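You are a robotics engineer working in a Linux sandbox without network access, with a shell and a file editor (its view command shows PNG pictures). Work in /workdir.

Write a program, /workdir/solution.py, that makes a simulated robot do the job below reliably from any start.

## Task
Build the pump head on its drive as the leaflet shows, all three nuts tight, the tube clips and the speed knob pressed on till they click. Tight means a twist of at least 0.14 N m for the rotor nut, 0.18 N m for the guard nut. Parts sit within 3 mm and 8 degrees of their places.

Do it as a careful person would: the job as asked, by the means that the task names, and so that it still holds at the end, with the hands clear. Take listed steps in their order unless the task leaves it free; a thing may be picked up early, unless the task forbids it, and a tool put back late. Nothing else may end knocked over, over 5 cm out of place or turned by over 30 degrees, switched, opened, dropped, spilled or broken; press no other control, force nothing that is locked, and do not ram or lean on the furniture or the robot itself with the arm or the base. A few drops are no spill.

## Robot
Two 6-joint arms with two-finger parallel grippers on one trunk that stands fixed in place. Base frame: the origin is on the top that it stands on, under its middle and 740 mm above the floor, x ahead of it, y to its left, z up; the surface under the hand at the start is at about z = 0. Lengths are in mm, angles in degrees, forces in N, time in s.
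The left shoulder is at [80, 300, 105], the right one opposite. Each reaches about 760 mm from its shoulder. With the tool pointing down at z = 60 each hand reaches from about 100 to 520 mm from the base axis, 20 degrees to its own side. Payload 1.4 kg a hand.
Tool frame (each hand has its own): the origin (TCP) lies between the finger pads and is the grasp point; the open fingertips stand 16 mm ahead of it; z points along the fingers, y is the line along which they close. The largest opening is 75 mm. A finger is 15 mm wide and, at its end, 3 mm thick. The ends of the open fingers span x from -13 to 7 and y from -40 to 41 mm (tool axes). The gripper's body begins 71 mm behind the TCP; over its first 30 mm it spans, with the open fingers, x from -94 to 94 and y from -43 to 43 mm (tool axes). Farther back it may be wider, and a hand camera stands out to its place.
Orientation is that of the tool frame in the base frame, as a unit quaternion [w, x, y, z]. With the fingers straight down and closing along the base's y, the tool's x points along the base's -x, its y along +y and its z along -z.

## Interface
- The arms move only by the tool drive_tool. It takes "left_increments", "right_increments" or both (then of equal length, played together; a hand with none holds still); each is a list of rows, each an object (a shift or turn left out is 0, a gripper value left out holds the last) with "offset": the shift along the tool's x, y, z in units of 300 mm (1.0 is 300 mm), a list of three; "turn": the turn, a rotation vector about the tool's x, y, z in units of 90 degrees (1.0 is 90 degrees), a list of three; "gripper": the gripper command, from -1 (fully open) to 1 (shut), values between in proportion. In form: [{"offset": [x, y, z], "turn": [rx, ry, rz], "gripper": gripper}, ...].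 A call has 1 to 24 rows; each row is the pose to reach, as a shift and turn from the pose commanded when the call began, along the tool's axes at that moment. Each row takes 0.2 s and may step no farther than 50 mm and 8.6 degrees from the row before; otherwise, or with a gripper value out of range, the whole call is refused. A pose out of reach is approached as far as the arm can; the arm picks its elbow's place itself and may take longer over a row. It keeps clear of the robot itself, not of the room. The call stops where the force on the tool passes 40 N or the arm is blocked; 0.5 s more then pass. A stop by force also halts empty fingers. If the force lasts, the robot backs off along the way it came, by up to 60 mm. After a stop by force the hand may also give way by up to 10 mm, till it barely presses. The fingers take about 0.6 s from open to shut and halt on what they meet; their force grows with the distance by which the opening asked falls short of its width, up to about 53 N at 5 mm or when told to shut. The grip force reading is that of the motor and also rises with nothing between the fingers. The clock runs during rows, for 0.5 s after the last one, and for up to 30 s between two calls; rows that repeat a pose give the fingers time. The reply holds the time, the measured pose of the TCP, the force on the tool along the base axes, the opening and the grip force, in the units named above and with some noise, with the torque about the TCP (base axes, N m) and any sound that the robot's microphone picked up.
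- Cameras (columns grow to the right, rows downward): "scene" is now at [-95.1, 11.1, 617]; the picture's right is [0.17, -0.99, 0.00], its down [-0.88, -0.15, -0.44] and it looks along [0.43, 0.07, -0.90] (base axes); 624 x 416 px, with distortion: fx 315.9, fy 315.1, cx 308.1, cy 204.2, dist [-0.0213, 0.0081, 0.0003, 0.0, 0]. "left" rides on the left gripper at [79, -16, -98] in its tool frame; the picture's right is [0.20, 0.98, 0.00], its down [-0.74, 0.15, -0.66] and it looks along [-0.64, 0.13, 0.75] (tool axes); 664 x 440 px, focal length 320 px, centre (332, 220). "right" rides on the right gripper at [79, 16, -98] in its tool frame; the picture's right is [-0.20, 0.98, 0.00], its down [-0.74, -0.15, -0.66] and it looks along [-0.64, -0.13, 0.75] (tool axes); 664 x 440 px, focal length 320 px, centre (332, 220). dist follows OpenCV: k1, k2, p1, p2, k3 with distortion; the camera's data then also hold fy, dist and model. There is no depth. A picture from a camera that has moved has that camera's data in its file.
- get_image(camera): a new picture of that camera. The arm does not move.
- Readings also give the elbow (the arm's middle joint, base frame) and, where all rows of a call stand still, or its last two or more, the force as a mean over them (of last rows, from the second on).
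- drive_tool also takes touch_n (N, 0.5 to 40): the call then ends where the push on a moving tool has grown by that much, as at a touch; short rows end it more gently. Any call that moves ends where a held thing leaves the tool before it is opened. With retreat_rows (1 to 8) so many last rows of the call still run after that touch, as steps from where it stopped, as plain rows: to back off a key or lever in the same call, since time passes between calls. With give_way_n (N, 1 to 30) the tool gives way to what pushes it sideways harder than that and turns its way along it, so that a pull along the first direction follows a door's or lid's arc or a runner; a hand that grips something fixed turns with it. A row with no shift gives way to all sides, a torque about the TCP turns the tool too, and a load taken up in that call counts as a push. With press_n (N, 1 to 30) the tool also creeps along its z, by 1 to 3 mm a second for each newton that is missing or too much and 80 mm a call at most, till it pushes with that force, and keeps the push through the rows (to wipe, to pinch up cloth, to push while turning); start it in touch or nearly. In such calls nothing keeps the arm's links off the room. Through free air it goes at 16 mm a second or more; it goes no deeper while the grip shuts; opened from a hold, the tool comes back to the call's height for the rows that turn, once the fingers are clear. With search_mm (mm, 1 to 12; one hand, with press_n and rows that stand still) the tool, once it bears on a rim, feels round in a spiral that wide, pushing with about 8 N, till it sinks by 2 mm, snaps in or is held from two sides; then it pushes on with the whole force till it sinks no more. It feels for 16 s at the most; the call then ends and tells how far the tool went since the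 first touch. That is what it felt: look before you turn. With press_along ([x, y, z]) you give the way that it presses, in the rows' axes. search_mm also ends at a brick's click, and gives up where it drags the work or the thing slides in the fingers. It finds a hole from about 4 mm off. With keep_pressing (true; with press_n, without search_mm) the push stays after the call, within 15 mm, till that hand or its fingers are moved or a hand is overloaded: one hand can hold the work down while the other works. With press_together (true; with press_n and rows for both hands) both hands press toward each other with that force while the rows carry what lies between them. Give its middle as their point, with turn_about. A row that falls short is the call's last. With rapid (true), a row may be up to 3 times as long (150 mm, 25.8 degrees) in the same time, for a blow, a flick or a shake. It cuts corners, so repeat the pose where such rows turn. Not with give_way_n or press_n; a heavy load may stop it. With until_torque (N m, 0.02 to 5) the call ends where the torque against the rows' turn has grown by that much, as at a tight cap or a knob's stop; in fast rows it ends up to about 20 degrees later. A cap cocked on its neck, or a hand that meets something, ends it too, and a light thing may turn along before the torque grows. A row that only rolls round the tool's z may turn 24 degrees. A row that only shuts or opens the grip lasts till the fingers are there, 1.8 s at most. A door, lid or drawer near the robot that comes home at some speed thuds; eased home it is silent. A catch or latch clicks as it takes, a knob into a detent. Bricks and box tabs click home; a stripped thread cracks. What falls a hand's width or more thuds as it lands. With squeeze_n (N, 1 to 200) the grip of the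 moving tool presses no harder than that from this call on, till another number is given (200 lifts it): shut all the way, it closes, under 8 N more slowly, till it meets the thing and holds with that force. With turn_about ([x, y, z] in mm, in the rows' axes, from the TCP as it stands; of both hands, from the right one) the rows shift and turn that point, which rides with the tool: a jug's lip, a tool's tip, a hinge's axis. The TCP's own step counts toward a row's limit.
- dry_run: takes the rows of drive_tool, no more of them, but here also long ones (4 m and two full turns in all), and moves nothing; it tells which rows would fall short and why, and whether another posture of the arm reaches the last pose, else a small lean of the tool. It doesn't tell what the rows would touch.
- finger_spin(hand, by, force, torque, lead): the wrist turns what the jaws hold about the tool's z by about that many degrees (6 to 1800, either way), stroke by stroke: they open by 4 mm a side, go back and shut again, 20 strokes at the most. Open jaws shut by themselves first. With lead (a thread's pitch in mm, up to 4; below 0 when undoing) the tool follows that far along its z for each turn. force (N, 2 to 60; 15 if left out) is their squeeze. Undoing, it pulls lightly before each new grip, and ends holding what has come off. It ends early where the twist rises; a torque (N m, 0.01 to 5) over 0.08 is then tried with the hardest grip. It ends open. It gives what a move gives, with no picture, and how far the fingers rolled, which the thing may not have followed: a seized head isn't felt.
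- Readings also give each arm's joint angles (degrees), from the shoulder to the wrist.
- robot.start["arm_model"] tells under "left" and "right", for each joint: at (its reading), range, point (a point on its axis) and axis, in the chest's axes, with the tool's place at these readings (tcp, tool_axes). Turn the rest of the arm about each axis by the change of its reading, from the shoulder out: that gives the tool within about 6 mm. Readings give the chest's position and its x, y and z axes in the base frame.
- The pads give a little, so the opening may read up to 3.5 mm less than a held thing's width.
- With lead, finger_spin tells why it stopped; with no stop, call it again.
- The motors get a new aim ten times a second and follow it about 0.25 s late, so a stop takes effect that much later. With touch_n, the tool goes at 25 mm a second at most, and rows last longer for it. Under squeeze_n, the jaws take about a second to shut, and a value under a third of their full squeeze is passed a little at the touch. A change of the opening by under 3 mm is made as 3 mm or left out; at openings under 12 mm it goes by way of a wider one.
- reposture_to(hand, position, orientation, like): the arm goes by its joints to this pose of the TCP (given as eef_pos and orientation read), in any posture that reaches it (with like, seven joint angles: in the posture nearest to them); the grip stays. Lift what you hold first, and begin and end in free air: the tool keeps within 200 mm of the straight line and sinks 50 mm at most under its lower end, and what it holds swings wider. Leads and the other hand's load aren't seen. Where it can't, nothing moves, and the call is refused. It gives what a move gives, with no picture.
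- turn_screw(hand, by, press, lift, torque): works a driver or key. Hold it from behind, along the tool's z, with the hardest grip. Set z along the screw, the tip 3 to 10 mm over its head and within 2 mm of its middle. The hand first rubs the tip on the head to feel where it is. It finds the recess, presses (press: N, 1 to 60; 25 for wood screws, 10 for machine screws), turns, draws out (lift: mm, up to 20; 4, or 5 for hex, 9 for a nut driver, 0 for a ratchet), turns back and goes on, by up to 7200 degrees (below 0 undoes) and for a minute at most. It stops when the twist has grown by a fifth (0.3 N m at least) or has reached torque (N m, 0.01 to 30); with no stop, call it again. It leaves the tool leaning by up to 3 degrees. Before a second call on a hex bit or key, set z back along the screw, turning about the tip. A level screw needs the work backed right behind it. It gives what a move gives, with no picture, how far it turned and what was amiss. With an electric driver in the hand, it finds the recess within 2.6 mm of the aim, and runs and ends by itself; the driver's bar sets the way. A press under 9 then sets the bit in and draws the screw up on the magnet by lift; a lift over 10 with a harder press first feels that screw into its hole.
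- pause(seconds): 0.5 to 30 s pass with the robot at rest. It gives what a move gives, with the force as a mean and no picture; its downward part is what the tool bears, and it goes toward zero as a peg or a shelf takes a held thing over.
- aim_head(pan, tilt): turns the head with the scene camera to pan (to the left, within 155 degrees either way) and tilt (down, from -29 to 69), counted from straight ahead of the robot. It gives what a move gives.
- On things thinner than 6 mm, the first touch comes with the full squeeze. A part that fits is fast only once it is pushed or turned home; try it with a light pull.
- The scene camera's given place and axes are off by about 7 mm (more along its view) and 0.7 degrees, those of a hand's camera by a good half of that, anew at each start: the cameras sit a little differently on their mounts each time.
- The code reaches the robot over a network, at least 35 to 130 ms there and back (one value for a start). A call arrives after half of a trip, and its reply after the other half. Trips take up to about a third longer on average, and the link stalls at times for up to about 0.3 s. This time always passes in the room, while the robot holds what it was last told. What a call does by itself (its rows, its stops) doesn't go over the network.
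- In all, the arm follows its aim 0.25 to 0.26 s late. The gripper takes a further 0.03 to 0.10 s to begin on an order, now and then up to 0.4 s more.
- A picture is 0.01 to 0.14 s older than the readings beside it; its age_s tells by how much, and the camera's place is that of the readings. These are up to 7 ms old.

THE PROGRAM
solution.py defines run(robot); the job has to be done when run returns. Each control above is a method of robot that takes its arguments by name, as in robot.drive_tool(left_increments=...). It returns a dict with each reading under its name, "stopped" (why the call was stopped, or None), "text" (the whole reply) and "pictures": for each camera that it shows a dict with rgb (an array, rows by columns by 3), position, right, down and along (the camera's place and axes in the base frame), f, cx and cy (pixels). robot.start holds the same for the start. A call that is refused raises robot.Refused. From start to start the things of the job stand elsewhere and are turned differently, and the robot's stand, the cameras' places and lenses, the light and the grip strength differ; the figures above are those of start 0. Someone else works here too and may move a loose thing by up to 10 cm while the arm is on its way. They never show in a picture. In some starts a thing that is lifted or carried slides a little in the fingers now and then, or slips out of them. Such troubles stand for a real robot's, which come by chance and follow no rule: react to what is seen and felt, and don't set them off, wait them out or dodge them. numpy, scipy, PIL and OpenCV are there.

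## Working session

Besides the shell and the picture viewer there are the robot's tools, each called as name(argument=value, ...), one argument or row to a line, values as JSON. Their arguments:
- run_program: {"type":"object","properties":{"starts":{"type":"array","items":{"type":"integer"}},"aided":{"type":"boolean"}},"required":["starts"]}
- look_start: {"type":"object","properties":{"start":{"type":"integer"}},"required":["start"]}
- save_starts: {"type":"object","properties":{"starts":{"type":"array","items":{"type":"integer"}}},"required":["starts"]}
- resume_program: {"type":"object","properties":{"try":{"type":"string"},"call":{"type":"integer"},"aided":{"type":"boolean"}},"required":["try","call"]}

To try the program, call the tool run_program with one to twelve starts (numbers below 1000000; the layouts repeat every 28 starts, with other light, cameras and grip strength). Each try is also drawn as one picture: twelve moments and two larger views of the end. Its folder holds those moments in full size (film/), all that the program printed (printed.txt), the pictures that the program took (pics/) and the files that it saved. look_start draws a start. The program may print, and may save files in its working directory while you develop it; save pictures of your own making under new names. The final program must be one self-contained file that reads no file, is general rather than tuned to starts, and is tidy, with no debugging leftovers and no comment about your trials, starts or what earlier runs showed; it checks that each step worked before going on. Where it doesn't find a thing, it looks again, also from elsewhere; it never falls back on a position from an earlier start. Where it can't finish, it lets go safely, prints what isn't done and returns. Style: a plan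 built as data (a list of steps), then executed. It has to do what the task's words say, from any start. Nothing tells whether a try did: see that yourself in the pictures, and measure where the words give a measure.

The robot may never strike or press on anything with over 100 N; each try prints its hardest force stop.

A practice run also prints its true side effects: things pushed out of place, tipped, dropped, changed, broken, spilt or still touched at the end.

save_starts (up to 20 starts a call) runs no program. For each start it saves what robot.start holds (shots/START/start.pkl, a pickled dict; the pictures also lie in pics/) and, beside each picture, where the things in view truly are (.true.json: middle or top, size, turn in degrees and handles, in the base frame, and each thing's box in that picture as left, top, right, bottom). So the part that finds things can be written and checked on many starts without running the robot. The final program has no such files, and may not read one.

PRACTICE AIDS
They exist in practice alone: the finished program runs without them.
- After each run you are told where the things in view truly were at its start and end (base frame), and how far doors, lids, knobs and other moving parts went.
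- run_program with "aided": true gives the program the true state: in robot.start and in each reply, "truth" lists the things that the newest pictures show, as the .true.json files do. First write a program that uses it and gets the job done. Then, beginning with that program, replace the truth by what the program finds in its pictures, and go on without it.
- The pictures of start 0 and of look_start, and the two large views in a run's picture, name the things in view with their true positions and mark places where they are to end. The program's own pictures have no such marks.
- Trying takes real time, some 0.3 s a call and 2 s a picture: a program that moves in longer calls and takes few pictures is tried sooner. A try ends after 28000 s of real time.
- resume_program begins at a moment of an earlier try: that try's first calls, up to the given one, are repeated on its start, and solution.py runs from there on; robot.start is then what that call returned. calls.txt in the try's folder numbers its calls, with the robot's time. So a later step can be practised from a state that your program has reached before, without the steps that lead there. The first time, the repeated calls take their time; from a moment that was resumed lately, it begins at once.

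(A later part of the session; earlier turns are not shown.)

```bash
cd /workdir && cat src/h_bench.py
```

```text
# ---------------------------------------------------------------- the bench as the program knows it

Shot = namedtuple("Shot", "picture camera arm")
GOOD_MATCH, FAINT_MATCH, LEAD_SCORE = 0.42, 0.24, 0.2
SLACK_LOOSE, SLACK_HELD = (3, 3, 0.5, 1, 1, 5), (3, 0.3, 3, 1, 8, 1)
SLACK_FIXTURE, SLACK_MOUNTED = (2, 2, 0.1, 0.05, 0.05, 0.8), (1, 1, 0.1, 0.1, 0.1, 5)
SLACK_SLIPPED = (6, 1.5, 6, 4, 15, 4)
VIEW_RAY = unit(np.array([0.0, -0.2, 1.0]))
FIXTURES = ("drive", "leaflet", "board", "rack")
TOPS = {"drive": (112, 70, DECK), "board": (68, 92, BOARD_TOP), "guard": (78, 28, GUARD_HEIGHT)}
BEHIND_LEAFLET = Shape().block(290, 0, 200, 2400, 0, 900).block(0, 780, 1400, 400, 0, 90)
BEYOND_RACK = Shape().block(270, 0, 420, 400, 0, 100).block(280, -260, 420, 200, 0, 30)


def parked(arm):
    return np.array([50.0 * SIDE[arm.hand], -45, 32, -27, 0, 0])


class Bench:
    """The arms and the things, and the looks that keep their estimates true."""

    def __init__(self, robot, parts):
        self.link, self.filter = Link(robot), Filter()
        self.arms = [Arm(self.link, self.filter, hand) for hand in SIDE]
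        self.head_mount = self.filter.add([6, 6, 10, 0.6, 0.6, 0.6])
        self.things = [Thing(self.filter, name, KINDS[kind]) for name, kind in [*zip(FIXTURES, FIXTURES), *parts]]
        self.drive, self.leaflet, self.board, self.rack = self.things[:4]
        self.refuted, self.stand = [], None

    def named(self, name):
        return next(thing for thing in self.things if thing.name == name)

    def placed(self, but=()):
        return [thing for thing in self.things if thing.known and thing not in but]

    def other(self, arm):
        return self.arms[1 - self.arms.index(arm)]

    def bodies(self, but=()):
        """Shapes and poses of all that stands on the bench, with the wall and the neighbours' apparatus."""
        bodies = [(thing.shape, thing.pose) for thing in self.placed(but)]
        if self.leaflet.known:
            bodies.append((BEHIND_LEAFLET, self.leaflet.pose))
            if self.rack.known:
                bodies.append((BEYOND_RACK, frame(self.leaflet.pose[:3, :3], self.rack.pose[:3, 3]) @ rot_z(-90)))
        return bodies + ([(GUARD_STAND, self.stand)] if self.stand is not None else [])

    def space(self, arm, but=(), alone=False):
        """What an arm has to keep clear of; alone, the other arm counts as parked."""
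        other = self.other(arm)
        balls = np.concatenate(other.balls(parked(other) if alone else other.joints, OPEN))
        return Space(arm, self.bodies([arm.held, *but]), balls[balls[:, 3] > 7])

    # ---- pictures

    def shoot(self, arm=None):
        """A picture of an arm's camera or of the head's."""
        if arm:
            return Shot(arm.picture(), arm.camera, arm)
        picture = self.link.picture("scene")
        return Shot(picture, lambda: Estimate.exact(picture.given_pose) @ self.filter.twist(self.head_mount), None)

    def blockers(self, shot, shape, pose, but=()):
        """The solids that may hide a shape from a camera, in the camera's frame."""
        eye, solids = shot.camera().pose, [np.zeros((0, FACES, 4))]
        target = apply(inv(eye) @ pose, shape.centre)
        bodies = [(gripper_shape(round(arm.opening, 1)), arm.pose) for arm in self.arms]
        bodies += [(thing.shape, thing.pose) for thing in self.placed(but) if thing.seen_close or not thing.small]
        for body, place in bodies:
            centre = apply(inv(eye) @ place, body.centre)
            nearest = unit(target) * np.clip(centre @ unit(target), 0, norm(target))
            if norm(centre - nearest) < body.radius + shape.radius:
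                solids.append(moved_solids(body.solids, inv(eye) @ place))
        return np.concatenate(solids)

    def top_view(self, shot):
        bodies = [(ROBOT, np.eye(4))] + ([(gripper_shape(round(shot.arm.opening, 1)), shot.arm.pose)] if shot.arm else [])
        balls = [group for arm in self.arms for group in arm.balls(arm.joints, arm.opening)[arm is shot.arm:]]
        return TopView(shot.picture, shot.camera().pose, hulls_of(bodies), np.concatenate(balls), hulls_of(self.bodies()))

    def see_fingers(self, shot):
        arm = shot.arm
        shape, expected = gripper_shape(round(arm.opening, 1)), arm.lens().inverse()
        floor = match_floor(expected.pose, (0, 0, 0), shape.radius)
        found = shot.picture.match(shape, [(expected.pose, self.filter.spread(expected) + floor)], [])
        if found and found[0][0].quality > 0.6:
            self.filter.take_match(lambda: arm.lens().inverse(), found[0][0], 6 * floor)

    def take_match(self, shot, thing, match):
        doubt = 1 if shot.arm and thing not in self.things[1:4] else 16
        self.filter.take_match(lambda: shot.camera().inverse() @ thing.locate(), match,
                               doubt * match_floor(match.pose, thing.shape.centre, thing.shape.radius))

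    def slacks(self, thing):
        """By how much a thing may have moved unseen, the likelier first."""
        if thing.parent in self.arms:
            return SLACK_HELD, SLACK_SLIPPED
        return (SLACK_MOUNTED if thing.parent else SLACK_FIXTURE if thing.name in FIXTURES else SLACK_LOOSE,)

    def nearest_match(self, shot, thing, slack=None, widening=1):
        """The best match near where a thing is expected, or None if too little of it is in sight."""
        shape, expected = thing.shape, shot.camera().inverse() @ thing.locate()
        blockers = self.blockers(shot, shape, thing.pose, [thing])
        outline = shot.picture.outline(shape, expected.pose, blockers)
        if outline.weights.sum() < 22 or outline.share < 0.15:
            return None
        cov = widening * (self.filter.spread(expected) + match_floor(expected.pose, shape.centre, shape.radius))
        if slack:
            cov = cov + spread_in(thing.within_parent().pose, shape.centre, slack)
        found = shot.picture.match(shape, [(expected.pose, cov)], blockers, 2 * widening)
        return found[0][0] if found else None

    def see(self, shot, thing, slacks=None):
        """Matches a thing near where it is expected. True if it is there, False if not, None if out of sight."""
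        best, moved = self.nearest_match(shot, thing), None
        if not best:
            return None
        for slack, widening in [(slack, 1) for slack in slacks or self.slacks(thing)] + [(None, 4)] * (thing is self.drive):
            match = self.nearest_match(shot, thing, slack, widening)
            if match and match.quality > best.quality + 0.06:
                best, moved = match, slack
            if best.quality > 0.62:
                break
        if best.quality < GOOD_MATCH + (0.1 if thing is self.drive and shot.arm else 0.05 * bool(moved)):
            return None if best.quality > FAINT_MATCH and not moved and thing.name not in FIXTURES else False
        if moved:
            thing.loosen(moved)
        self.take_match(shot, thing, best)
        return True

    def see_twice(self, shots, thing):
        """Matches a held thing in both hands' pictures, so that a slip counts only if the two agree on it."""
        before, outcomes = self.filter.copy(), []
        for slack, order in [(None, shots), *itertools.product(self.slacks(thing), (shots, shots[::-1]))]:
            self.filter.restore(before)
            if slack:
                thing.loosen(slack)
            qualities = []
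            for shot in order:
                match = self.nearest_match(shot, thing)
                qualities.append(match.quality if match else FAINT_MATCH)
                if qualities[-1] > GOOD_MATCH:
                    self.take_match(shot, thing, match)
            outcomes.append((np.mean(qualities) - 0.04 * bool(slack), self.filter.copy()))
        note("   twice", thing.name, np.array([outcome[0] for outcome in outcomes]))
        quality, state = max(outcomes, key=lambda outcome: outcome[0])
        self.filter.restore(state)
        return quality > FAINT_MATCH

    def see_fixtures(self, shot, but=()):
        for thing in self.placed([*but, *self.things[len(FIXTURES):]]):
            self.see(shot, thing)

    def see_all(self, shot, things):
        """Matches the things in a picture, in this order."""
        seen = {thing: self.see(shot, thing) for thing in dict.fromkeys(things) if thing.known}
        if seen.get(self.drive) is False:
            raise DriveMoved("the drive has moved")
        return seen

    def look(self, arm, things):
        return self.see_all(self.shoot(arm), things)

    def best_guess(self, shot, thing, guesses, keep, but=()):
        """The best match out of guessed poses with their sigmas, and the guess that led to it."""
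        camera, leads = shot.camera(), {}
        for pose, sigmas in guesses:
            expected = camera.inverse() @ Estimate.exact(pose)
            leads[id(expected.pose)] = (expected.pose, self.filter.spread(expected) + spread_in(pose, thing.shape.centre, sigmas),
                                        pose, sigmas)
        blockers = self.blockers(shot, thing.shape, guesses[0][0], [thing, *self.riders(thing), *but])
        found = shot.picture.match(thing.shape, [lead[:2] for lead in leads.values()], blockers, keep)
        return (found[0][0], leads[id(found[0][1])][2:]) if found else (None, None)

    def adopt(self, shot, thing, match, guess):
        thing.put(*guess)
        self.take_match(shot, thing, match)
        thing.hand_to(None)
        if thing.name == "guard" and thing.pose[2, 3] > GUARD_REST / 2:
            self.stand = thing.pose

    def riders(self, thing):
        return [other for other in self.things if thing in (other.parent, getattr(other.parent, "parent", None))]

    def supports(self, point):
        """The heights at which something might stand near a point."""
        heights = {0.0}
        for thing in self.placed():
            local = apply(inv(thing.pose), point)
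            if thing.name in TOPS and np.all(np.abs(local[:2]) < np.array(TOPS[thing.name][:2]) + 12):
                heights.add(round(thing.pose[2, 3] + TOPS[thing.name][2], 1))
        return sorted(heights)

    def guesses(self, thing, point, eye, reach):
        """Poses with sigmas in which a thing might rest on the line of sight from an eye to a point."""
        step, guesses = float(np.clip(900 / thing.shape.radius, 10, 30)), []
        for rest in thing.kind.rests:
            stand = resting(thing.shape, rest.turn)
            tilting = 8 if rest.cost is None and rest.period == 360 else 1.5
            for height in [GUARD_REST, 0.0] if thing.name == "guard" else self.supports(point):
                place = eye + (point - eye) * (height + apply(stand, thing.shape.centre)[2] - eye[2]) / (point - eye)[2]
                guesses += [(shift(place[0], place[1], height) @ rot_z(yaw) @ stand,
                             (reach, reach, 0.3 * tilting, tilting, tilting, 0.4 * step if rest.period else 0.01))
                            for yaw in np.arange(0, max(rest.period, 1), step)]
        return guesses

    def identify(self, shot, thing, reach):
        """Finds from close by how a thing rests near where it is thought to be. None if that is still unclear."""
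        alike = [other for other in self.things if other is thing or other.small and thing.small and other.kind.colour == thing.kind.colour]
        options = []
        for other in {id(other.kind): other for other in sorted(alike, key=lambda other: (other is thing, not other.seen_close))}.values():
            guesses = self.guesses(other, thing.centre, thing.seen_from, reach)
            guesses += [(thing.pose, (reach / 2, reach / 2, 2, 3, 3, 5))] * (other is thing and thing.seen_close)
            match, guess = self.best_guess(shot, other, guesses, 10, [thing])
            options += [(shot.picture.merit(other.shape, match), other, match, guess)] if match else []
        if not options:
            return None
        _, found, match, guess = max(options, key=lambda option: option[0])
        if match.quality < GOOD_MATCH + 0.05 or found is not thing and found.seen_close:
            return False
        if match.share < 0.5 or shot.picture.hole_agreement(found.shape, match.pose) < (found.name == "knob"):
            return None
        if thing.small and not self.top_view(shot).shows_colour(found.kind, match.pose):
            return False
        if found is not thing:
            thing.forget()
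            if found.known:
                self.suspect(thing, found.centre, found.seen_from)
        self.adopt(shot, found, match, guess)
        found.seen_close, found.seen_from = True, shot.camera().pose[:3, 3]
        return found is thing or None

    # ---- searching

    @staticmethod
    def suspect(thing, point, eye):
        thing.put(shift(*(point - thing.shape.centre)), (6, 6, 5, 1, 1, 1))
        thing.seen_from = eye

    def refute(self, thing):
        if not thing.seen_close:
            self.refuted.append((thing.kind.colour, thing.small, thing.centre))
        thing.forget()

    def is_refuted(self, thing, point):
        return any((thing.kind.colour, thing.small) == (colour, small) and norm((point - spot)[:2]) < 25
                   for colour, small, spot in self.refuted)

    def leads(self, view, thing):
        """Groups of guesses, each for one place where a large thing might stand."""
        kind, flat = thing.kind, (0.02, 0.02, 0.02) if thing.name in FIXTURES else (0.5, 1, 1)
        if thing.name == "rotor":
            return [[(shift(*point) @ rot_z(yaw), (7, 7, *flat, 6)) for yaw in np.arange(0, 90, 15)] for point in view.blots(kind, 10)]
        turns = rot_z([0, 180] if thing is self.drive else [0])
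        return [[(pose @ turn, (6, 6, *flat, 250 / kind.shape.radius)) for turn in turns]
                for pose in view.sweep(kind, GUARD_REST if thing.name == "guard" else 0, 10 if thing is self.rack else 5)]

    def may_stand(self, thing, pose):
        """The leaflet faces the robot, the rack stands well to its right, and nothing is where it was looked for in vain."""
        if thing is self.leaflet and inv(pose)[0, 3] > -250:
            return False
        if thing is self.rack and not (self.leaflet.known and (inv(self.leaflet.pose) @ pose)[1, 3] < -250):
            return False
        return not self.is_refuted(thing, apply(pose, thing.shape.centre))

    def find_large(self, shot, view, thing):
        kind, options = thing.kind, []
        for guesses in self.leads(view, thing):
            match, guess = self.best_guess(shot, thing, guesses, 3)
            if match and match.share > 0.4 and self.may_stand(thing, guess[0]):
                colour = view.colour_share(kind, view.eye @ match.pose)
                options.append((match.quality * min(0.3 + 2 * colour, 1), match, guess))
        if options and max(option[0] for option in options) > (0.52 if thing is self.rack else 0.36):
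            self.adopt(shot, thing, *max(options, key=lambda option: option[0])[1:])
            thing.seen_from = view.eye[:3, 3]

    def find_small(self, shot, view, things, level, ground, region):
        """Places things of one colour at the likeliest spots on a level."""
        kind, eye, leads = things[0].kind, view.eye[:3, 3], []
        for score, point in view.spots(kind.colour, len(things) + 5, level + 15, ground, region):
            if score > LEAD_SCORE and not self.is_refuted(things[0], point):
                match = self.best_guess(shot, things[0], self.guesses(things[0], point, eye, 4), 3)[0]
                if match:
                    centre = apply(view.eye @ match.pose, kind.shape.centre)
                    if norm(np.cross(centre - point, unit(point - eye))) > 9:
                        centre = point + (point - eye) * 6 / (eye - point)[2]
                    leads.append((score * np.clip(match.quality / 0.5, 0.8 * (kind.colour in VIVID), 1) ** 2, centre))
        for score, point in sorted(leads, key=lambda lead: -lead[0]):
            taken = any(norm(other.centre - point) < 17 for other in self.placed() if other.small)
            thing = next((thing for thing in things if not thing.known), None)
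            if thing and score > LEAD_SCORE and not taken and not self.is_refuted(thing, point):
                self.suspect(thing, point, eye)

    def search(self, shot):
        """Places the things whose places aren't known, as far as a picture shows them. Gives the cells that it shows."""
        view = self.top_view(shot)
        for name in (*FIXTURES, "guard", "track", "plate", "rotor"):
            if self.named(name).anchor is None:
                view.cover(hulls_of(self.bodies()))
                self.find_large(shot, view, self.named(name))
        guard, levels = self.named("guard"), [(0, "bench", True)]
        if self.drive.known:
            levels.append((DECK, "cream", np.all(np.abs(apply(inv(self.drive.pose), GRID)[..., :2]) < TOPS["drive"][:2], axis=-1)))
        for level, ground, region in levels:
            for colour in ("white", *VIVID, "black"):
                missing = [thing for thing in self.things if thing.small and thing.anchor is None and thing.kind.colour == colour]
                if missing:
                    bodies = self.bodies([self.board] + [guard] * (colour != "brass" and not guard.parent))
                    view.cover([hull for hull in hulls_of(bodies) if hull[:, 2].max() > level + 2], level + 15)
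                    self.find_small(shot, view, missing, level, ground, region)
        view.cover(hulls_of(self.bodies([self.board])))
        return cv2.erode(np.uint8(view.in_sight(12)), np.ones((5, 5))).astype(bool)

    def survey(self):
        """Searches the bench with the head's camera, afresh for all that no hand's camera has seen or that has gone."""
        for arm in self.arms:
            self.travel(arm, parked(arm))
        shot = self.shoot()
        for thing in self.placed():
            if not thing.parent and (self.see(shot, thing) is False if thing.name in FIXTURES else not thing.seen_close):
                thing.forget()
        return self.search(shot)

    def first_chances(self, thing, seen):
        """How likely each cell in the arms' reach is to hold a thing that the head's camera has not found."""
        cells = GRID[::3, ::3] + 12 * UP
        room = self.space(self.arms[0], [self.board]).clearance(np.concatenate([cells, 0 * cells[..., :1]], axis=-1)[:, :, None])
        reach = np.min([norm(cells - arm_base(hand), axis=-1) for hand in SIDE], axis=0)
        free = ((room > 8) & (reach < 620) & (cells[..., 0] > 40)).repeat(3, 0).repeat(3, 1)[:len(GRID), :GRID.shape[1]]
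        from_middle = norm(GRID - (self.drive.centre if self.drive.known else (300, 0, 0)), axis=-1)
        chances = free * np.where(seen, 0.08, 1) * np.exp(-from_middle / 150)
        if thing.lost_at is not None:
            chances += np.where(free, 0.6, 0.1) * np.exp(-(norm((GRID - thing.lost_at)[..., :2], axis=-1) / 110) ** 2)
        return chances

    def hunt(self, thing):
        """Finds a thing, if need be by looking with the hands' cameras at one likely place after another."""
        seen = self.survey()
        if thing.chances is None and not thing.known:
            thing.chances = self.first_chances(thing, seen)
        for _ in range(12):
            if thing.known:
                return
            cell = peaks(disc_mean(thing.chances, 45) * np.sqrt(thing.chances), 0, 1)[0]
            away = norm(GRID - GRID[cell], axis=-1)
            points = GRID[(thing.chances > 0.3 * thing.chances[cell]) & (away < 90)]
            try:
                seen = (away < 25) | self.search(self.shoot(self.go_to_view(points[::len(points) // 30 + 1] + 12 * UP, 240, [])))
            except Setback:
                seen = away < 70
            if not thing.known:
                thing.chances[seen] *= 0.03
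        if not thing.known:
            self.refuted.clear()
            raise Setback(f"the {thing.name} is nowhere to be seen")

    # ---- going places

    def travel(self, arm, joints, opening=None):
        """Brings an arm to joint angles on a free way, after parking the other one unless that holds something."""
        other = self.other(arm)
        if not other.held and np.abs(other.joints - parked(other)).max() > 10 and np.abs(joints - parked(arm)).max() > 10:
            self.travel(other, parked(other))
        if opening is not None and opening < arm.opening - 5:
            arm.grip(opening)
        if np.abs(joints - arm.aim).max() < 0.5 and opening is None:
            return
        load = body_balls(arm.held) if arm.held else None
        for _ in range(4):
            way = self.space(arm).route(joints, max(arm.opening, opening or 0), load)
            if arm.admits(arm.rows_through(way)):
                return arm.move(way, opening)
        raise Setback("the robot's own body is in the arm's way")

    def viewpoints(self, arm, points, distance, earlier, but):
        """Joint angles from which an arm's camera sees points well and not as before, with their costs."""
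        middle = points.mean(axis=0)
        bearings, tilts = np.meshgrid(np.arange(0, 360, 15), (-15, 0, 15, 30, 45, 60))
        poses, lens = pointing(bearings.ravel(), tilts.ravel()), arm.lens().pose
        sights = (poses @ lens)[:, :3, :3] @ VIEW_RAY
        poses[:, :3, 3] = middle - sights * distance - (poses @ lens)[:, :3, 3]
        joints = arm.solve(poses)
        other = self.other(arm)
        room = self.space(arm, alone=not other.held).room(joints, OPEN, body_balls(arm.held) if arm.held else None)
        costs = (np.abs(angle_between(sights, -UP) - 35) / 12 + np.abs(joints - arm.joints).max(axis=1) / 60
                 + np.maximum(20 - joint_room(joints), 0) / 8 + np.maximum(25 - room, 0) / 6)
        for sight in earlier:
            costs += 8 * np.exp(-angle_between(sights, sight) / 20)
        bodies = [(thing.shape, thing.pose) for thing in self.placed(but)] + [(ROBOT, np.eye(4))]
        if other.held:
            costs += 14 * (sights @ unit(middle - other.camera().pose[:3, 3])) ** 2
            bodies.append((gripper_shape(round(other.opening, 1)), other.pose))
        solids = np.concatenate([moved_solids(shape.solids, pose) for shape, pose in bodies])
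        return [(costs[i] + 12 * hidden(middle - sights[i] * distance, points, solids).mean(), arm, joints[i], sights[i])
                for i in np.flatnonzero((room > 10) & (joint_room(joints) > 4))]

    def go_to_view(self, points, distance, earlier, arms=None, but=()):
        """Brings a camera to a new view of points, and notes its line of sight among the earlier ones."""
        for farther in (1, 1.4, 1.9):
            views = [view for arm in arms or self.arms for view in self.viewpoints(arm, points, distance * farther, earlier, but)]
            for _, arm, joints, sight in sorted(views, key=lambda view: view[0])[:3]:
                try:
                    self.travel(arm, joints, None if arm.held else OPEN)
                except Setback:
                    continue
                earlier.append(sight)
                return arm
        raise Setback("no good view is in reach")

    def view(self, thing, distance, earlier, arms=None):
        """A picture of a thing from a new side."""
        return self.shoot(self.go_to_view(thing.outposts, distance, earlier, arms, [thing]))
```

```bash
cd /workdir && cat src/j_carry.py src/m_plan.py
```

```text
# ---------------------------------------------------------------- choosing grasps

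Site = namedtuple("Site", "pose heights gaps tipping cost")
Hold = namedtuple("Hold", "cost turn gap lean")
Leg = namedtuple("Leg", "arm grasp take put site skew", defaults=[0])
LIFT = (0, 5, 20, 45)
LEG_COST = 25.0
GAPS = (7, 3, 1.5)
LOWEST = np.array([(87, 0, -108, 19), (-84, 0, -46, 11), (4, 0, 12, 1.5), (-4, 0, 12, 1.5)])


def posture_costs(arm, poses, heights):
    """Costs of tool poses that are left straight upward, from the joints' room and the bench top alone."""
    above = (apply(poses, LOWEST[:, :3])[..., 2] - LOWEST[:, 3]).min(axis=-1)
    clear, room = (above > 0.8) & (poses[..., 2, 2] < -0.3), np.zeros(above.shape)
    room[clear] = joint_room(arm.solve(raised(poses[clear], np.array([[0], [heights[-1]]])), 0)).min(axis=0)
    tilt = np.degrees(np.arctan2(-poses[..., 2, 0], -poses[..., 2, 2]))
    costs = (np.maximum(16 - room, 0) ** 2 / 25 + np.maximum(8 - room, 0) ** 2 + ((tilt - 10) / 16) ** 2
             + (np.degrees(poses[..., 2, 1]) / 8) ** 2)
    return np.where(room > 2, costs, np.inf)


def crowding_costs(space, poses, heights, opening):
    room = space.room(space.arm.solve(raised(poses[None], np.array(heights, float)[:, None])), opening, far=10)
    costs = 12 * np.exp((0.8 - room[1:].min(axis=0)) / 2) + 3 * np.exp((0.8 - room[0]) / 1.5) + 40 * np.maximum(0.5 - room.min(axis=0), 0)
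    return np.where(room.min(axis=0) > -1.5, costs, np.inf)


def best_hold(space, site, turns, grasp_pose, width):
    """The best of a thing's like turns for a grasp at a site, and how far the fingers can open there."""
    poses = site.pose @ turns @ grasp_pose
    costs = posture_costs(space.arm, poses, site.heights)
    some = np.argsort(costs)[:np.isfinite(costs).sum()]
    best = Hold(np.inf, None, 0, 0)
    for extra, gap_ in enumerate(site.gaps):
        some = some[costs[some] + 4 * extra < best.cost]
        if len(some):
            total = costs[some] + 4 * extra + crowding_costs(space, poses[some], site.heights, min(width + 2 * gap_, OPEN))
            if total.min() < best.cost:
                best = Hold(total.min(), turns[some[total.argmin()]], gap_, 0)
    return best


class CarryPlanner:
    """Finds the grasps that bring a thing from one site to another, by way of resting sites if need be."""

    def __init__(self, bench, thing, sites):
        self.kind, self.sites = thing.kind, sites
        self.spaces = [bench.space(arm, [thing], alone=True) for arm in bench.arms]
        grasps_ = self.kind.grasps
        self.own_costs = np.array([grasp.cost for grasp in grasps_], float)
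        poses = np.array([grasp.pose for grasp in grasps_])
        self.costs = np.array([[posture_costs(arm, site.pose @ self.kind.turns[:, None] @ poses, site.heights).min(axis=0)
                                for arm in bench.arms] for site in sites])
        self.extra = np.zeros(self.costs.shape)
        for arm, shunned in thing.shunned:
            distances, angles = gap(shunned, sites[0].pose @ self.kind.turns[:, None] @ poses)
            self.extra[0, bench.arms.index(arm)] += 12 * np.exp(-(distances / 6 + angles / 15).min(axis=0))
        self.costs += self.extra
        self.holds = {}
        index = {(tuple(apply(grasp.pose, (0, 10, 0)).round(2) - grasp.pose[:3, 3].round(2)), tuple(grasp.point),
                  round(norm(grasp.pose[:3, 3] - grasp.point)), grasp.tilt): i for i, grasp in enumerate(grasps_)}
        self.leaned = {lean: np.array([index.get(key[:3] + (wrap(key[3] + lean),), i) for key, i in index.items()])
                       for lean in (0, -10, 10, -20, 20, -30, 30)}

    def _put_costs(self):
        """For each site, arm and grasp the cost of letting go there, and the lean with which the thing is let go."""
        leans = np.array(list(self.leaned))
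        tipping = np.array([site.tipping for site in self.sites])[:, None, None]
        costs = np.array([np.where(abs(lean) <= tipping, self.costs[:, :, others] + abs(lean) / 5, np.inf)
                          for lean, others in self.leaned.items()])
        return costs.min(axis=0) + self.own_costs, leans[costs.argmin(axis=0)]

    def _check(self, key):
        site, arm, index = key
        grasp = self.kind.grasps[index]
        self.holds[key] = best_hold(self.spaces[arm], self.sites[site], self.kind.turns, grasp.pose, grasp.width)
        self.costs[key] = self.holds[key].cost + self.extra[key]

    def first_leg(self):
        """The first leg of the cheapest way and that way's cost; clearances are checked only where it leads."""
        while True:
            put, leans = self._put_costs()
            count = len(self.sites)
            legs = (self.costs.reshape(count, 1, -1) + put.reshape(1, count, -1))
            weights = legs.min(axis=2) + LEG_COST + np.array([site.cost for site in self.sites])
            lengths, before = dijkstra(weights, indices=0, return_predecessors=True)
            if not np.isfinite(lengths[-1]):
                return None, np.inf
            way = [count - 1]
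            while way[0]:
                way.insert(0, before[way[0]])
            keys = []
            for source, target in zip(way, way[1:]):
                arm, index = np.unravel_index(legs[source, target].argmin(), put.shape[1:])
                lean = leans[target, arm, index]
                keys.append(((source, arm, index), (target, arm, self.leaned[lean][index]), lean))
            unchecked = [key for take, put_, _ in keys for key in (take, put_) if key not in self.holds]
            if not unchecked:
                take, put_, lean = keys[0]
                return Leg(self.spaces[take[1]].arm, take[2], self.holds[take], self.holds[put_]._replace(lean=lean),
                           self.sites[put_[0]]), lengths[-1]
            for key in unchecked:
                self._check(key)


def resting_sites(bench, thing):
    """Free places among the things where a thing may be put down to be grasped afresh, in each way that it can rest."""
    def cells(points):
        return cv2.convexHull(np.int32((points - GRID[0, 0])[:, 1::-1] / CELL))

    standing = hulls_of([(other.shape, other.pose) for other in bench.placed() if other.name != "rack"] + [(ROBOT, np.eye(4))])
    floor = cv2.fillConvexPoly(np.zeros(GRID.shape[:2], np.uint8), cells(np.concatenate(standing)), 1)
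    floor = cv2.dilate(floor, np.ones((21, 21)))
    for hull in hulls_of(bench.bodies([thing]) + [(ROBOT, np.eye(4))]):
        if hull[:, 2].min() < 100:
            cv2.fillConvexPoly(floor, cells(hull), 0)
    room = np.where(GRID[..., 0] > 110, CELL * cv2.distanceTransform(floor, cv2.DIST_L2, 5) - thing.shape.radius, 0)
    left, right = (norm(GRID - arm_base(hand) * (1, 1, 0), axis=-1) for hand in SIDE)
    sites = []
    for reaches in (left, right, np.maximum(left, right) - 90, np.maximum(left, right) - 90):
        costs = np.where(room > 12, np.abs(reaches - 270) / 15 + np.maximum(70 - room, 0) / 6, np.inf)
        if np.isfinite(costs.min()):
            spot = GRID[np.unravel_index(costs.argmin(), costs.shape)]
            room = np.where(norm(GRID - spot, axis=-1) < 60, 0, room)
            sites += [Site(shift(*spot) @ rot_z(yaw) @ resting(thing.shape, rest.turn), LIFT, GAPS, rest.tipping, rest.cost)
                      for rest in thing.kind.rests if rest.cost is not None for yaw in np.arange(0, max(rest.period, 1), 30)]
    return sites


def skewed(thing, skew):
    """A thing's pose after a turn on the spot."""
    return shift(*thing.centre) @ rot_z(skew) @ shift(*-thing.centre) @ thing.pose


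def next_leg(bench, thing, end):
    """The first leg of the best way to a site. As a last resort the fingers come askew and turn the thing as they shut."""
    def plan(skew, rests):
        start = Site(skewed(thing, skew), LIFT, (5 + abs(skew) / 5,) if skew else GAPS, 0, 0)
        leg, cost = CarryPlanner(bench, thing, [start, *rests, end]).first_leg()
        return cost + 1.5 * abs(skew), leg and leg._replace(skew=skew)

    best = plan(0, [])
    if best[0] > 2 * LEG_COST + 8:
        rests = resting_sites(bench, thing)
        for skew in (0, 20, -20, 40, -40):
            if not skew or best[0] > 5 * LEG_COST + abs(skew):
                best = min(best, plan(skew, rests), key=lambda option: option[0])
    note("cost", np.round(best[0]))
    return best[1]


# ---------------------------------------------------------------- the plan

Step = namedtuple("Step", "part kind parent pose entry rest finish")
PLAN = [
    Step("rotor", "rotor", "drive", shift(*SHAFT, DECK), 47, 0, None),
    *[Step(f"roller {number}", "roller", "rotor", shift(i * PIN_SPAN, j * PIN_SPAN, ROLLER_SEAT), 26, 0, None)
      for number, (i, j) in enumerate(QUARTERS, 1)],
    Step("plate", "plate", "rotor", shift(0, 0, 27), 20, 0, None),
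    Step("rotor nut", "brass nut", "drive", shift(*SHAFT, 90), 12, 6, screw_down),
    Step("track", "track", "drive", shift(*SHAFT, DECK), 58, 0, None),
    Step("blue clip", "blue clip", "drive", shift(SHAFT[0] - SOCKET_SPAN, SOCKET_Y, 56.3), 9, 2, press_home),
    Step("red clip", "red clip", "drive", shift(SHAFT[0] + SOCKET_SPAN, SOCKET_Y, 56.3), 9, 2, press_home),
    Step("guard", "guard", "drive", shift(*SHAFT, 92), 21, 0, None),
    Step("guard nut 1", "black nut", "drive", shift(SHAFT[0] - POST_SPAN, SHAFT[1], 100), 13, 6, screw_down),
    Step("guard nut 2", "black nut", "drive", shift(SHAFT[0] + POST_SPAN, SHAFT[1], 100), 13, 6, screw_down),
    Step("knob", "knob", "drive", shift(*STUB, DECK), 13, 2, press_home),
]
PARTS = [(step.part, step.kind) for step in PLAN]
ATTEMPTS = 7


def do_step(bench, step):
    thing, seat = bench.named(step.part), Seat(bench.named(step.parent), step.pose, step.entry)
    if thing.parent is not seat.parent:
        bench.link.sounds.clear()
        lay_on(bench, thing, seat, step.rest)
    if step.finish:
        step.finish(bench, thing, seat)


def persist(bench, step):
    """Does a step. After a setback it frees the hands and, if need be, gets its bearings afresh."""
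    lost = not bench.drive.known
    for attempt in range(ATTEMPTS):
        try:
            if attempt:
                free_hands(bench)
            if lost:
                get_bearings(bench)
                lost = False
            do_step(bench, step)
            return True
        except (Setback, ValueError) as setback:
            print(f"{step.part}: {setback}")
            note("SETBACK", setback)
            lost = lost or isinstance(setback, DriveMoved) or attempt == 2
    return False


def withdraw(bench):
    """Lets go of everything and parks the arms."""
    for _ in range(3):
        try:
            free_hands(bench)
            for arm in bench.arms:
                bench.travel(arm, parked(arm), OPEN)
            return
        except (Setback, ValueError) as setback:
            print(f"withdrawing: {setback}")


def run(robot):
    bench, left = Bench(robot, PARTS), list(PLAN)
    while left and persist(bench, left[0]):
        print(f"{left.pop(0).part}: done")
        checkpoint(str(len(left)))
    withdraw(bench)
    print("Not done: " + ", ".join(step.part for step in left) if left else "The pump head is built.")
```

```bash
cd /workdir && cat src/k_skills.py
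```

```text
# ---------------------------------------------------------------- taking and putting

Seat = namedtuple("Seat", "parent pose entry")


def seat_pose(seat, height=0.0):
    return raised(seat.parent.pose @ seat.pose, height)


def seat_site(seat):
    return Site(seat_pose(seat), (3, 8, seat.entry / 2 + 8, seat.entry + 17), (3, 1.5), 0, 0)


def height_over(thing, seat):
    return thing.pose[2, 3] - seat_pose(seat)[2, 3]


def get_bearings(bench):
    """Finds what stands on the bench, and learns each arm's errors by looking at the drive from several sides."""
    for arm in bench.arms:
        arm.doubt()
        if not bench.drive.known and not np.allclose(arm.joints, parked(arm), atol=10):
            bench.see_fingers(bench.shoot(arm))
            arm.move([np.r_[arm.aim[0], parked(arm)[1:]], parked(arm)], OPEN)
    bench.link.call("aim_head", pan=0, tilt=55)
    bench.link.call("pause", seconds=1)
    bench.hunt(bench.drive)
    for arm in bench.arms:
        earlier, middle = [], apply(bench.drive.pose, [(-10, 0, DECK + 5)])
        for distance in (280, 240, 200, 220):
            shot = bench.shoot(bench.go_to_view(middle, distance, earlier, [arm], [bench.drive]))
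            if not bench.see(shot, bench.drive):
                raise DriveMoved("the drive is not where it was seen")
            bench.see_fingers(shot)
            bench.see_fixtures(shot, [bench.drive])
    bench.survey()


def inspect(bench, thing):
    """Looks at a loose thing from close by until it is clear how it lies, and at what lies around it."""
    earlier, doubts = [], 0
    for _ in range(14):
        if not thing.known:
            bench.hunt(thing)
            earlier, doubts = [], 0
        try:
            shot = bench.view(thing, 150 + 1.2 * thing.shape.radius, earlier)
        except Setback:
            bench.refute(thing)
            continue
        bench.see_fixtures(shot)
        verdict = bench.identify(shot, thing, 6 + 3 * doubts)
        if verdict:
            for other in bench.things[len(FIXTURES):]:
                if other.known and not other.seen_close and norm(other.centre - thing.centre) < 130:
                    bench.identify(shot, other, 6)
            return
        doubts += 1 if verdict is None else 2
        if doubts >= 4 and thing.known:
            bench.refute(thing)
    raise Setback(f"the {thing.name} was not found")


def close_in(bench, arm, aim, things, over, tolerance):
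    """Brings a hand down on the pose that aim() gives, after looks at the things from just over it."""
    if not arm.admits(arm.line_rows(aim(), 10)):
        raise Setback("the robot's own body is in the arm's way")
    for attempt in range(3):
        arm.settle(raised(aim(), over), tolerance=tolerance if attempt else 2.5, tries=3)
        for thing, seen in bench.look(arm, things).items():
            if seen is False:
                raise Setback(f"the {thing.name} has moved")
        if norm((arm.pose - aim())[:2, 3]) < 2.5 * tolerance:
            break
    goal = aim()
    if norm((arm.pose - goal)[:2, 3]) > tolerance:
        arm.settle(raised(goal, over), tolerance=0.7 * tolerance, tries=3)
    arm.slide(goal, 6)
    beyond = 0.0
    while arm.pose[2, 3] - goal[2, 3] > 0.8 and beyond < 6:
        beyond += min(arm.pose[2, 3] - goal[2, 3], 3)
        arm.slide(raised(goal, -beyond), 3)
        if arm.reading("force")[2] > 3:
            break
    note("closed in", to_twist(inv(goal) @ arm.pose), arm.reading("force"))
    if arm.pose[2, 3] - goal[2, 3] > 3:
        raise Setback(f"the fingers came down on something near the {things[-1].name}")
    return goal


def take(bench, thing, leg):
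    """Grasps a thing, lifts it and makes sure how it sits in the fingers."""
    arm, grasp = leg.arm, thing.kind.grasps[leg.grasp]
    thing.relabel(leg.take.turn)
    goal, opening = skewed(thing, leg.skew) @ grasp.pose, min(grasp.width + 2 * leg.take.gap, OPEN)
    thing.shunned.append((arm, goal))
    over = np.clip(apply(thing.pose, thing.shape.corners)[:, 2].max() + 5 - apply(goal, (0, 0, 14))[2], 12, 30)
    bench.travel(arm, arm.solve(raised(goal, LIFT[-1])), opening)
    goal = close_in(bench, arm, lambda: skewed(thing, leg.skew) @ grasp.pose, [thing], over, 0.6 + leg.take.gap / 7)
    arm.grip(0, thing.kind.squeeze)
    jammed = leg.skew and 0.8 < arm.opening - grasp.width < opening - grasp.width - 1
    if leg.skew:
        thing.put(skewed(thing, leg.skew * (0.3 if jammed else 1)), (1.5, 1.5, 0.5, 1, 1, abs(leg.skew) / 3))
    thing.hand_to(arm)
    arm.held, arm.grasp, arm.taken_at = thing, grasp._replace(width=arm.opening) if jammed else grasp, goal
    if not holds(arm):
        let_go(arm, None, leg.take.gap)
        raise Setback(f"the fingers have not closed on the {thing.name}")
    thing.loosen((0.6, 4, 0.6, 3, 1, 3), grasp.point)
    if not leg.skew:
        thing.pin(inv(grasp.pose), (50, 0.3, 50, 0.7, 50, 0.7), grasp.point)
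    arm.rise(LIFT[-1])
    check_hold(bench, arm)
    thing.shunned.clear()


def holds(arm):
    return -4.5 < arm.opening - arm.grasp.width < 2.5


def check_hold(bench, arm, things=(), watcher=None):
    """Looks how the held thing sits in the fingers, and at other things; a watching hand's camera helps."""
    if watcher:
        shots = [bench.shoot(arm), bench.shoot(watcher)]
        bench.see_all(shots[0], things)
        for thing in dict.fromkeys(things):
            bench.see(shots[1], thing)
        seen = bench.see_twice(shots, arm.held)
    else:
        seen = bench.look(arm, [arm.held, *things])[arm.held]
    if not holds(arm) or seen is not None and not seen:
        raise Setback(f"the {arm.held.name} has slipped")


def let_go(arm, parent, gap_=3):
    arm.held.hand_to(parent)
    arm.held = None
    arm.grip(min(max(arm.grasp.width, arm.opening) + 2 * gap_, OPEN))
    arm.rise(LIFT[-1])


def carrying(arm, pose):
    """The tool's pose that puts the held thing at a pose."""
    return pose @ inv(arm.held.within_parent().pose)


def set_down(bench, arm, goal, floor, gap_):
    """Puts the held thing on a surface with the hand over a pose, and lets it find its rest."""
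    thing = arm.held
    lowest = apply(goal @ thing.within_parent().pose, thing.shape.corners)[:, 2].min()
    goal = raised(goal, max(floor - lowest, floor + 1 - apply(goal, LOWEST[2:, :3])[:, 2].min()))
    bench.travel(arm, arm.solve(raised(goal, LIFT[-1])))
    arm.settle(raised(goal, 12), tolerance=1.5, tries=2)
    arm.slide(raised(goal, -1), 4)
    note("set down", to_twist(inv(goal) @ arm.pose), arm.reading("force"))
    let_go(arm, None, gap_)
    thing.loosen((4, 4, 1, 3, 3, 5))
    thing.set_loose()


def rest_goal(leg):
    """The tool's pose that puts the held thing on a resting site, leaning if the hand can't tilt far enough."""
    rest = leg.site.pose @ leg.put.turn
    goal = carrying(leg.arm, rest)
    pivot = apply(inv(goal) @ rest, leg.arm.grasp.point)
    return goal @ shift(*pivot) @ rot_y(-leg.put.lean) @ shift(*-pivot)


def fetch(bench, thing, seat):
    """Gets a thing into a hand with a grasp that reaches its seat."""
    for _ in range(6):
        inspect(bench, thing)
        end = seat_site(seat)
        leg = next_leg(bench, thing, end)
        if leg is None:
            break
        note("leg", leg.arm.hand, thing.kind.grasps[leg.grasp][1:], leg.skew, leg.take.gap, leg.put.lean, leg.site.pose[:3, 3])
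        take(bench, thing, leg)
        if leg.site is end:
            return leg.arm
        set_down(bench, leg.arm, rest_goal(leg), 0, leg.put.gap)
    raise Setback(f"no grasp brings the {thing.name} to its seat")


def free_hands(bench):
    """Gets the hands empty and clear after a setback; what is still held goes back where it was taken."""
    for arm in bench.arms:
        thing = arm.held
        if thing:
            arm.grip(0, thing.kind.squeeze)
        if thing and arm.opening > 3:
            arm.rise(70)
            set_down(bench, arm, arm.taken_at, apply(arm.taken_at @ inv(arm.grasp.pose), thing.shape.corners)[:, 2].min(), 5)
        elif not np.allclose(arm.joints, parked(arm), atol=10):
            if thing:
                arm.lose()
            if arm.reading("finger_force") > 3 and arm.opening > 3:
                arm.grip(min(arm.opening + 8, OPEN))
            arm.rise(30)


# ---------------------------------------------------------------- laying on

SEARCH = [(0, 0), (0, 0), (-1.2, 0), (1.2, 0), (0, 1.0), (0, -1.0), (-2.4, 0), (2.4, 0)]
SLACK_SEATED = (2, 2, 5, 4, 4, 5)


def post_watcher(bench, watcher, thing, earlier):
    """Has the free hand look from the side at what the other holds, as one camera can't tell how far away it is."""
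    try:
        bench.go_to_view(thing.outposts, 260, earlier, [watcher], [thing])
    except Setback:
        return None
    return watcher


def engage(bench, arm, seat):
    """Brings the held thing over its seat and a little way on. Gives the seat in the like turn that it has chosen."""
    thing = arm.held
    hold = best_hold(bench.space(arm, alone=True), seat_site(seat), thing.kind.turns,
                     inv(thing.within_parent().pose), arm.grasp.width)
    if not np.isfinite(hold.cost):
        raise Setback(f"the {thing.name} can't reach its seat with this grasp")
    seat = seat._replace(pose=seat.pose @ hold.turn)
    watcher, earlier, beneath = None, [], [bench.drive, seat.parent]

    def hover(pose, tolerance):
        arm.settle(carrying(arm, pose), thing.within_parent().pose[:3, 3], tolerance)
        check_hold(bench, arm, beneath, watcher)

    bench.travel(arm, arm.solve(carrying(arm, seat_pose(seat, seat.entry + 16))))
    for attempt, (ahead, aside) in enumerate(SEARCH):
        if attempt % 3 == (0 if thing.small else 1):
            watcher = post_watcher(bench, bench.other(arm), thing, earlier) or watcher
        if attempt % 3 == 0:
            hover(seat_pose(seat, seat.entry + 10), 1.5)
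        offset = shift(*(-unit(arm.pose[:3, 0] * (1, 1, 0)) * ahead + unit(arm.pose[:3, 1] * (1, 1, 0)) * aside))
        for _ in range(4):
            hover(offset @ seat_pose(seat, seat.entry + 4), 0.45)
            miss = to_twist(inv(offset @ seat_pose(seat, seat.entry + 4)) @ thing.pose)
            note("miss", miss)
            if norm(miss[:2]) < 0.6 and norm(miss[3:]) < 1.2:
                break
        arm.slide(carrying(arm, offset @ seat_pose(seat, seat.entry - 8)), 3)
        for radius in (0, 2, 4):
            wiggle(arm, radius, 0)
            note("down", radius, to_twist(inv(seat_pose(seat, seat.entry)) @ thing.pose), arm.reading("force"))
            if height_over(thing, seat) < seat.entry - 4:
                bench.travel(bench.other(arm), parked(bench.other(arm)))
                return seat
        arm.slide(carrying(arm, seat_pose(seat, seat.entry + 10)), 8)
    raise Setback(f"the {thing.name} did not go onto its seat")


def wiggle(arm, radius, twist):
    """Circles the command and twists it to and fro about the held thing's axis, keeping the push."""
    if radius:
        pivot, aim = shift(*arm.held.pose[:3, 3]), arm.frames(arm.aim)[6]
        turns = np.radians(np.arange(1, 13) * 60)
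        swell = np.minimum(np.arange(1, 13) / 2, 1) * np.minimum(np.arange(11, -1, -1) / 4, 1)
        circling = shift(radius * swell * np.cos(turns), radius * swell * np.sin(turns), 0)
        arm.play_rows(arm.solve(circling @ pivot @ rot_z(twist * swell * np.sin(turns * 0.75)) @ inv(pivot) @ aim))


def sink(arm, seat, rest):
    """Lowers a thing that has gone onto its seat, down to the height at which it comes to rest."""
    thing, stuck = arm.held, 0
    while stuck < 4:
        goal = max(height_over(thing, seat) - 15, rest - 3 - 2 * stuck)
        arm.slide(carrying(arm, seat_pose(seat, goal)), 5)
        note("sink", round(goal, 1), to_twist(inv(seat_pose(seat)) @ thing.pose), arm.reading("force"))
        if height_over(thing, seat) < rest + 2.2:
            return
        if height_over(thing, seat) > goal + 5:
            stuck += 1
            wiggle(arm, 1.5, 2.5 * stuck)
    raise Setback(f"the {thing.name} is stuck on the way to its seat")


def misfit(thing, seat):
    """How far a thing lies beside its seat and over it, and by how much it is turned from the nearest like turn."""
    pose = inv(seat_pose(seat)) @ thing.pose
    turned = angle_between(pose[:3, 2] * np.sign(pose[2, 2]), UP) if len(thing.kind.turns) > 4 else gap(thing.kind.turns, pose)[1].min()
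    centre = apply(pose, thing.shape.centre) - thing.shape.centre
    return norm(centre[:2]), centre[2], turned


def confirm(bench, arm, thing, seat, highest):
    """Makes sure by sight that a thing sits on its seat, no higher than given; if not, it counts as loose again."""
    earlier = []
    for attempt in range(3):
        shot = bench.view(thing, 170, earlier, [arm]) if attempt else bench.shoot(arm)
        for beneath in dict.fromkeys([bench.drive, seat.parent]):
            bench.see(shot, beneath)
        if bench.see(shot, thing, [SLACK_SEATED]):
            aside, over, turned = misfit(thing, seat)
            note("misfit", thing.name, np.array([aside, over, turned]))
            if aside < 2.3 and -2.5 < over < highest and turned < 6:
                return
    thing.set_loose()
    raise Setback(f"the {thing.name} does not sit on its seat")


def lay_on(bench, thing, seat, rest):
    """Fetches a thing and lays it on its seat, on which it comes to rest at a height."""
    arm = fetch(bench, thing, seat)
    seat = engage(bench, arm, seat)
    sink(arm, seat, rest)
    let_go(arm, seat.parent)
    thing.loosen((1, 1, 2, 2, 2, 2))
    thing.pin(raised(seat.pose, rest), (0.25, 0.25, 1 + rest / 3, 0.4, 0.4, 3))
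    confirm(bench, arm, thing, seat, rest + 2)
    if not rest:
        turned = heading((inv(seat.pose) @ thing.within_parent().pose)[:3, 0])
        thing.put(seat.pose @ rot_z(turned), (0.4, 0.4, 0.2, 0.2, 0.2, 1.5), seat.parent)


# ---------------------------------------------------------------- pressing home

PRESS_OPENING, PRESS_FORCES = 8.0, (8, 14, 19, 24, 29, 34)


def press_pose(thing, bearing, tilt):
    """The tool's pose with the lowest edges of the fingertips on the middle of a thing's top."""
    top = apply(thing.pose, (0, 0, thing.shape.corners[:, 2].max()))
    return shift(*top) @ pointing(bearing, tilt) @ shift(-np.clip(0.5 * tilt, -6, 6), 0, -13.7)


def press_home(bench, thing, seat):
    """Pushes on a thing's top with the fingertips, harder and harder, till it clicks."""
    options = []
    across = (-30, -15, 0, 15, 30, 150, 165, 180, 195, 210) if "clip" in thing.name else range(0, 360, 15)
    bearings = heading(thing.pose[:3, 1]) + np.array(across)
    for arm, tilt in itertools.product(bench.arms, (0, -10, 10, 20, 30, 40)):
        poses = press_pose(thing, bearings, tilt)
        costs = posture_costs(arm, poses, (25,)) + crowding_costs(bench.space(arm, [thing], alone=True), poses, (-3, 5, 25), PRESS_OPENING)
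        pushing = arm.pushing(poses, PRESS_FORCES[-1])
        costs += np.where(joint_room(pushing) > 2, norm(np.nan_to_num(pushing - arm.solve(poses))[:, 3:], axis=1) / 3 + abs(tilt) / 8, np.inf)
        options.append((costs.min(), arm, bearings[costs.argmin()], tilt))
    cost, arm, bearing, tilt = min(options, key=lambda option: option[0])
    note("press with", arm.hand, round(bearing), tilt, round(cost, 1))
    if not np.isfinite(cost):
        raise Setback(f"the hands have no room to press the {thing.name}")
    bench.travel(arm, arm.solve(raised(press_pose(thing, bearing, tilt), 25)), PRESS_OPENING)
    goal = close_in(bench, arm, lambda: press_pose(thing, bearing, tilt), [bench.drive, thing], 8, 0.8)
    for force in PRESS_FORCES:
        sunk = raised(goal, min(arm.pose[2, 3] - goal[2, 3], 0))
        free = arm.play_rows(np.linspace(arm.aim, arm.pushing(sunk, force), 5)[[1, 2, 3, 4, 4]])
        note("pressed", force, to_twist(shift(*-goal[:3, 3]) @ arm.pose @ inv(goal) @ shift(*goal[:3, 3])), arm.reading("force"), bench.link.sounds)
        if not free or clicked(bench):
            break
    arm.play_rows(np.linspace(arm.aim, arm.solve(raised(goal, 6)), 6)[1:])
    arm.rise(20)
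    thing.loosen((0.3, 0.3, 2, 0.5, 0.5, 0.5))
    confirm(bench, arm, thing, seat, 2 if clicked(bench) else seat.entry)
    if not clicked(bench):
        raise Setback(f"the {thing.name} has not clicked")


def clicked(bench):
    return any("snap" in sound or "click" in sound for sound in bench.link.sounds)


# ---------------------------------------------------------------- screwing down

Sweep = namedtuple("Sweep", "arm tilt bearings")
PITCH, NUT_OPENING = 1.0, 40.0
LIGHT_GRIP, FIRM_GRIP, HARDEST_GRIP = 10, 25, 200
TIGHT_READING = 0.42


def nut_grip(nut_pose, bearings, tilt):
    return shift(*apply(nut_pose, (0, 0, 11.5))) @ pointing(bearings, tilt) @ shift(0, 0, -8)


def best_sweep(bench, nut, seat):
    """The arm, the tilt and the bearings, in clockwise order, that turn a nut farthest in one stroke."""
    bearings, best = np.arange(350, -360, -10.0), (0, None)
    for arm in bench.arms:
        space = bench.space(arm, [nut], alone=True)
        for tilt in (0, 10, -10, 20, 30):
            joints = arm.solve(raised(nut_grip(seat_pose(seat), bearings, tilt), np.array([[0], [8], [32]])))
            fit = (joint_room(joints[:2]).min(axis=0) > 6) & (space.room(joints[0], NUT_OPENING + 2, far=6) > 2)
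            for good, run in itertools.groupby(range(len(bearings)), fit.__getitem__):
                run = list(run)
                if good and joint_room(joints[2, run]).max() > 4:
                    best = max(best, (len(run) - abs(tilt) / 4, Sweep(arm, tilt, bearings[run])), key=lambda option: option[0])
    if best[0] < 3:
        raise Setback(f"the hands have no room to turn the {nut.name}")
    return best[1]


class Spanner:
    """A hand that turns a nut on its post, stroke by stroke."""

    def __init__(self, bench, nut, seat):
        self.bench, self.nut, self.seat = bench, nut, seat
        self.arm, self.tilt, bearings = best_sweep(bench, nut, seat)
        self.first, self.last = bearings[0], bearings[-1]
        self.clear = bearings[joint_room(self.arm.solve(self.pose(bearings, 32))).clip(max=12).argmax()]
        note("sweep", self.arm.hand, self.tilt, self.first, self.last, self.clear)

    def pose(self, bearing, height):
        return raised(nut_grip(seat_pose(self.seat), bearing, self.tilt), height)

    @property
    def height(self):
        return height_over(self.nut, self.seat)

    @property
    def bearing(self):
        middle = (self.first + self.last) / 2
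        return middle + wrap(heading(self.arm.pose[:3, 1]) - 90 - middle)

    def arrive(self):
        self.bench.travel(self.arm, self.arm.solve(self.pose(self.clear, 32)), NUT_OPENING)
        close_in(self.bench, self.arm, lambda: self.pose(self.clear, self.height), [self.bench.drive, self.nut], 14, 0.8)

    def swing(self, end, step, push=0.0, **options):
        """Turns the hand about the post to a bearing; with a push it follows the thread. Tells whether it got there."""
        start = self.bearing
        bearings = np.linspace(start, end, int(abs(end - start) / step) + 2)[1:]
        heights = np.maximum(self.height + bool(push) * PITCH * (bearings - start) / 360, 0) - push
        return self.arm.play_rows(self.arm.solve(self.pose(bearings, heights)), rapid=True, **options)

    def take_grip(self, bearing, squeeze):
        if not self.swing(bearing, 15):
            raise Setback("the hand met something")
        self.arm.grip(0, squeeze)
        if not 20 < self.arm.opening < 30:
            raise Setback(f"the fingers have not closed on the {self.nut.name}")

    def release(self):
        """Lets go, and looks how far down the nut is."""
        self.arm.grip(NUT_OPENING)
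        self.nut.loosen((0.1, 0.1, 0.6, 0.1, 0.1, 0.1))
        if self.bench.look(self.arm, [self.bench.drive, self.nut])[self.nut] is False:
            raise Setback(f"the {self.nut.name} is not where it was")
        note("height", round(self.height, 2))

    def stroke(self, start, end, squeeze):
        """Turns the nut from one bearing toward another, and gives the turn."""
        self.take_grip(start, squeeze)
        start = self.bearing
        self.swing(end, 15, 1.5, until_torque=0.25)
        turned = start - self.bearing
        note("stroke", round(turned), self.arm.reading("wrist_torque"), self.arm.reading("force"), self.arm.opening)
        self.release()
        return turned

    def run_down(self):
        """Spins the nut till it is near its seat. If it doesn't follow the thread, it is backed off and gripped harder."""
        stroke_lead = PITCH * (self.first - self.last) / 360
        for squeeze in (LIGHT_GRIP, FIRM_GRIP, FIRM_GRIP):
            lowest, idle = self.height, 0
            while idle < 1.5 * PITCH / stroke_lead + 1:
                if self.height < stroke_lead + 0.3:
                    return
                self.stroke(self.first, self.last, squeeze)
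                lowest, idle = (self.height, 0) if self.height < lowest - 0.5 * PITCH else (lowest, idle + 1)
            if self.height < 2:
                return
            self.stroke(self.last, self.first, FIRM_GRIP)
        raise Setback(f"the {self.nut.name} does not follow its thread")

    def creep(self):
        """Turns on in small steps while the nut resists. Tells whether the twist has shown it to be tight."""
        start = self.bearing
        for bearing in np.arange(start - 2, max(start - 40, self.last - 3), -2):
            self.arm.play_rows(self.arm.solve(self.pose(np.full(3, bearing), self.height)))
            twist = self.arm.reading("wrist_torque")[2]
            note("creep", round(start - bearing), round(start - self.bearing, 1), twist)
            if twist >= TIGHT_READING:
                return True
        return False

    def tighten(self):
        """Turns the nut slowly with the hardest grip till it is tight."""
        for _ in range(int(1200 / (self.first - self.last)) + 3):
            self.take_grip(self.first, HARDEST_GRIP)
            tight = False
            while not tight and self.bearing > self.last + 4 and not self.swing(self.last, 6, 1.5, until_torque=0.15):
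                tight = self.creep()
            self.release()
            if tight:
                return
        raise Setback(f"the {self.nut.name} has not come tight")

    def leave(self):
        self.swing(self.clear, 15)
        self.arm.rise(30)


def screw_down(bench, nut, seat):
    """Runs a nut down its thread and tightens it."""
    spanner = Spanner(bench, nut, seat)
    spanner.arrive()
    spanner.run_down()
    spanner.tighten()
    spanner.leave()
    if spanner.height > 1.5:
        raise Setback(f"the {nut.name} is tight before it has reached its seat")
```

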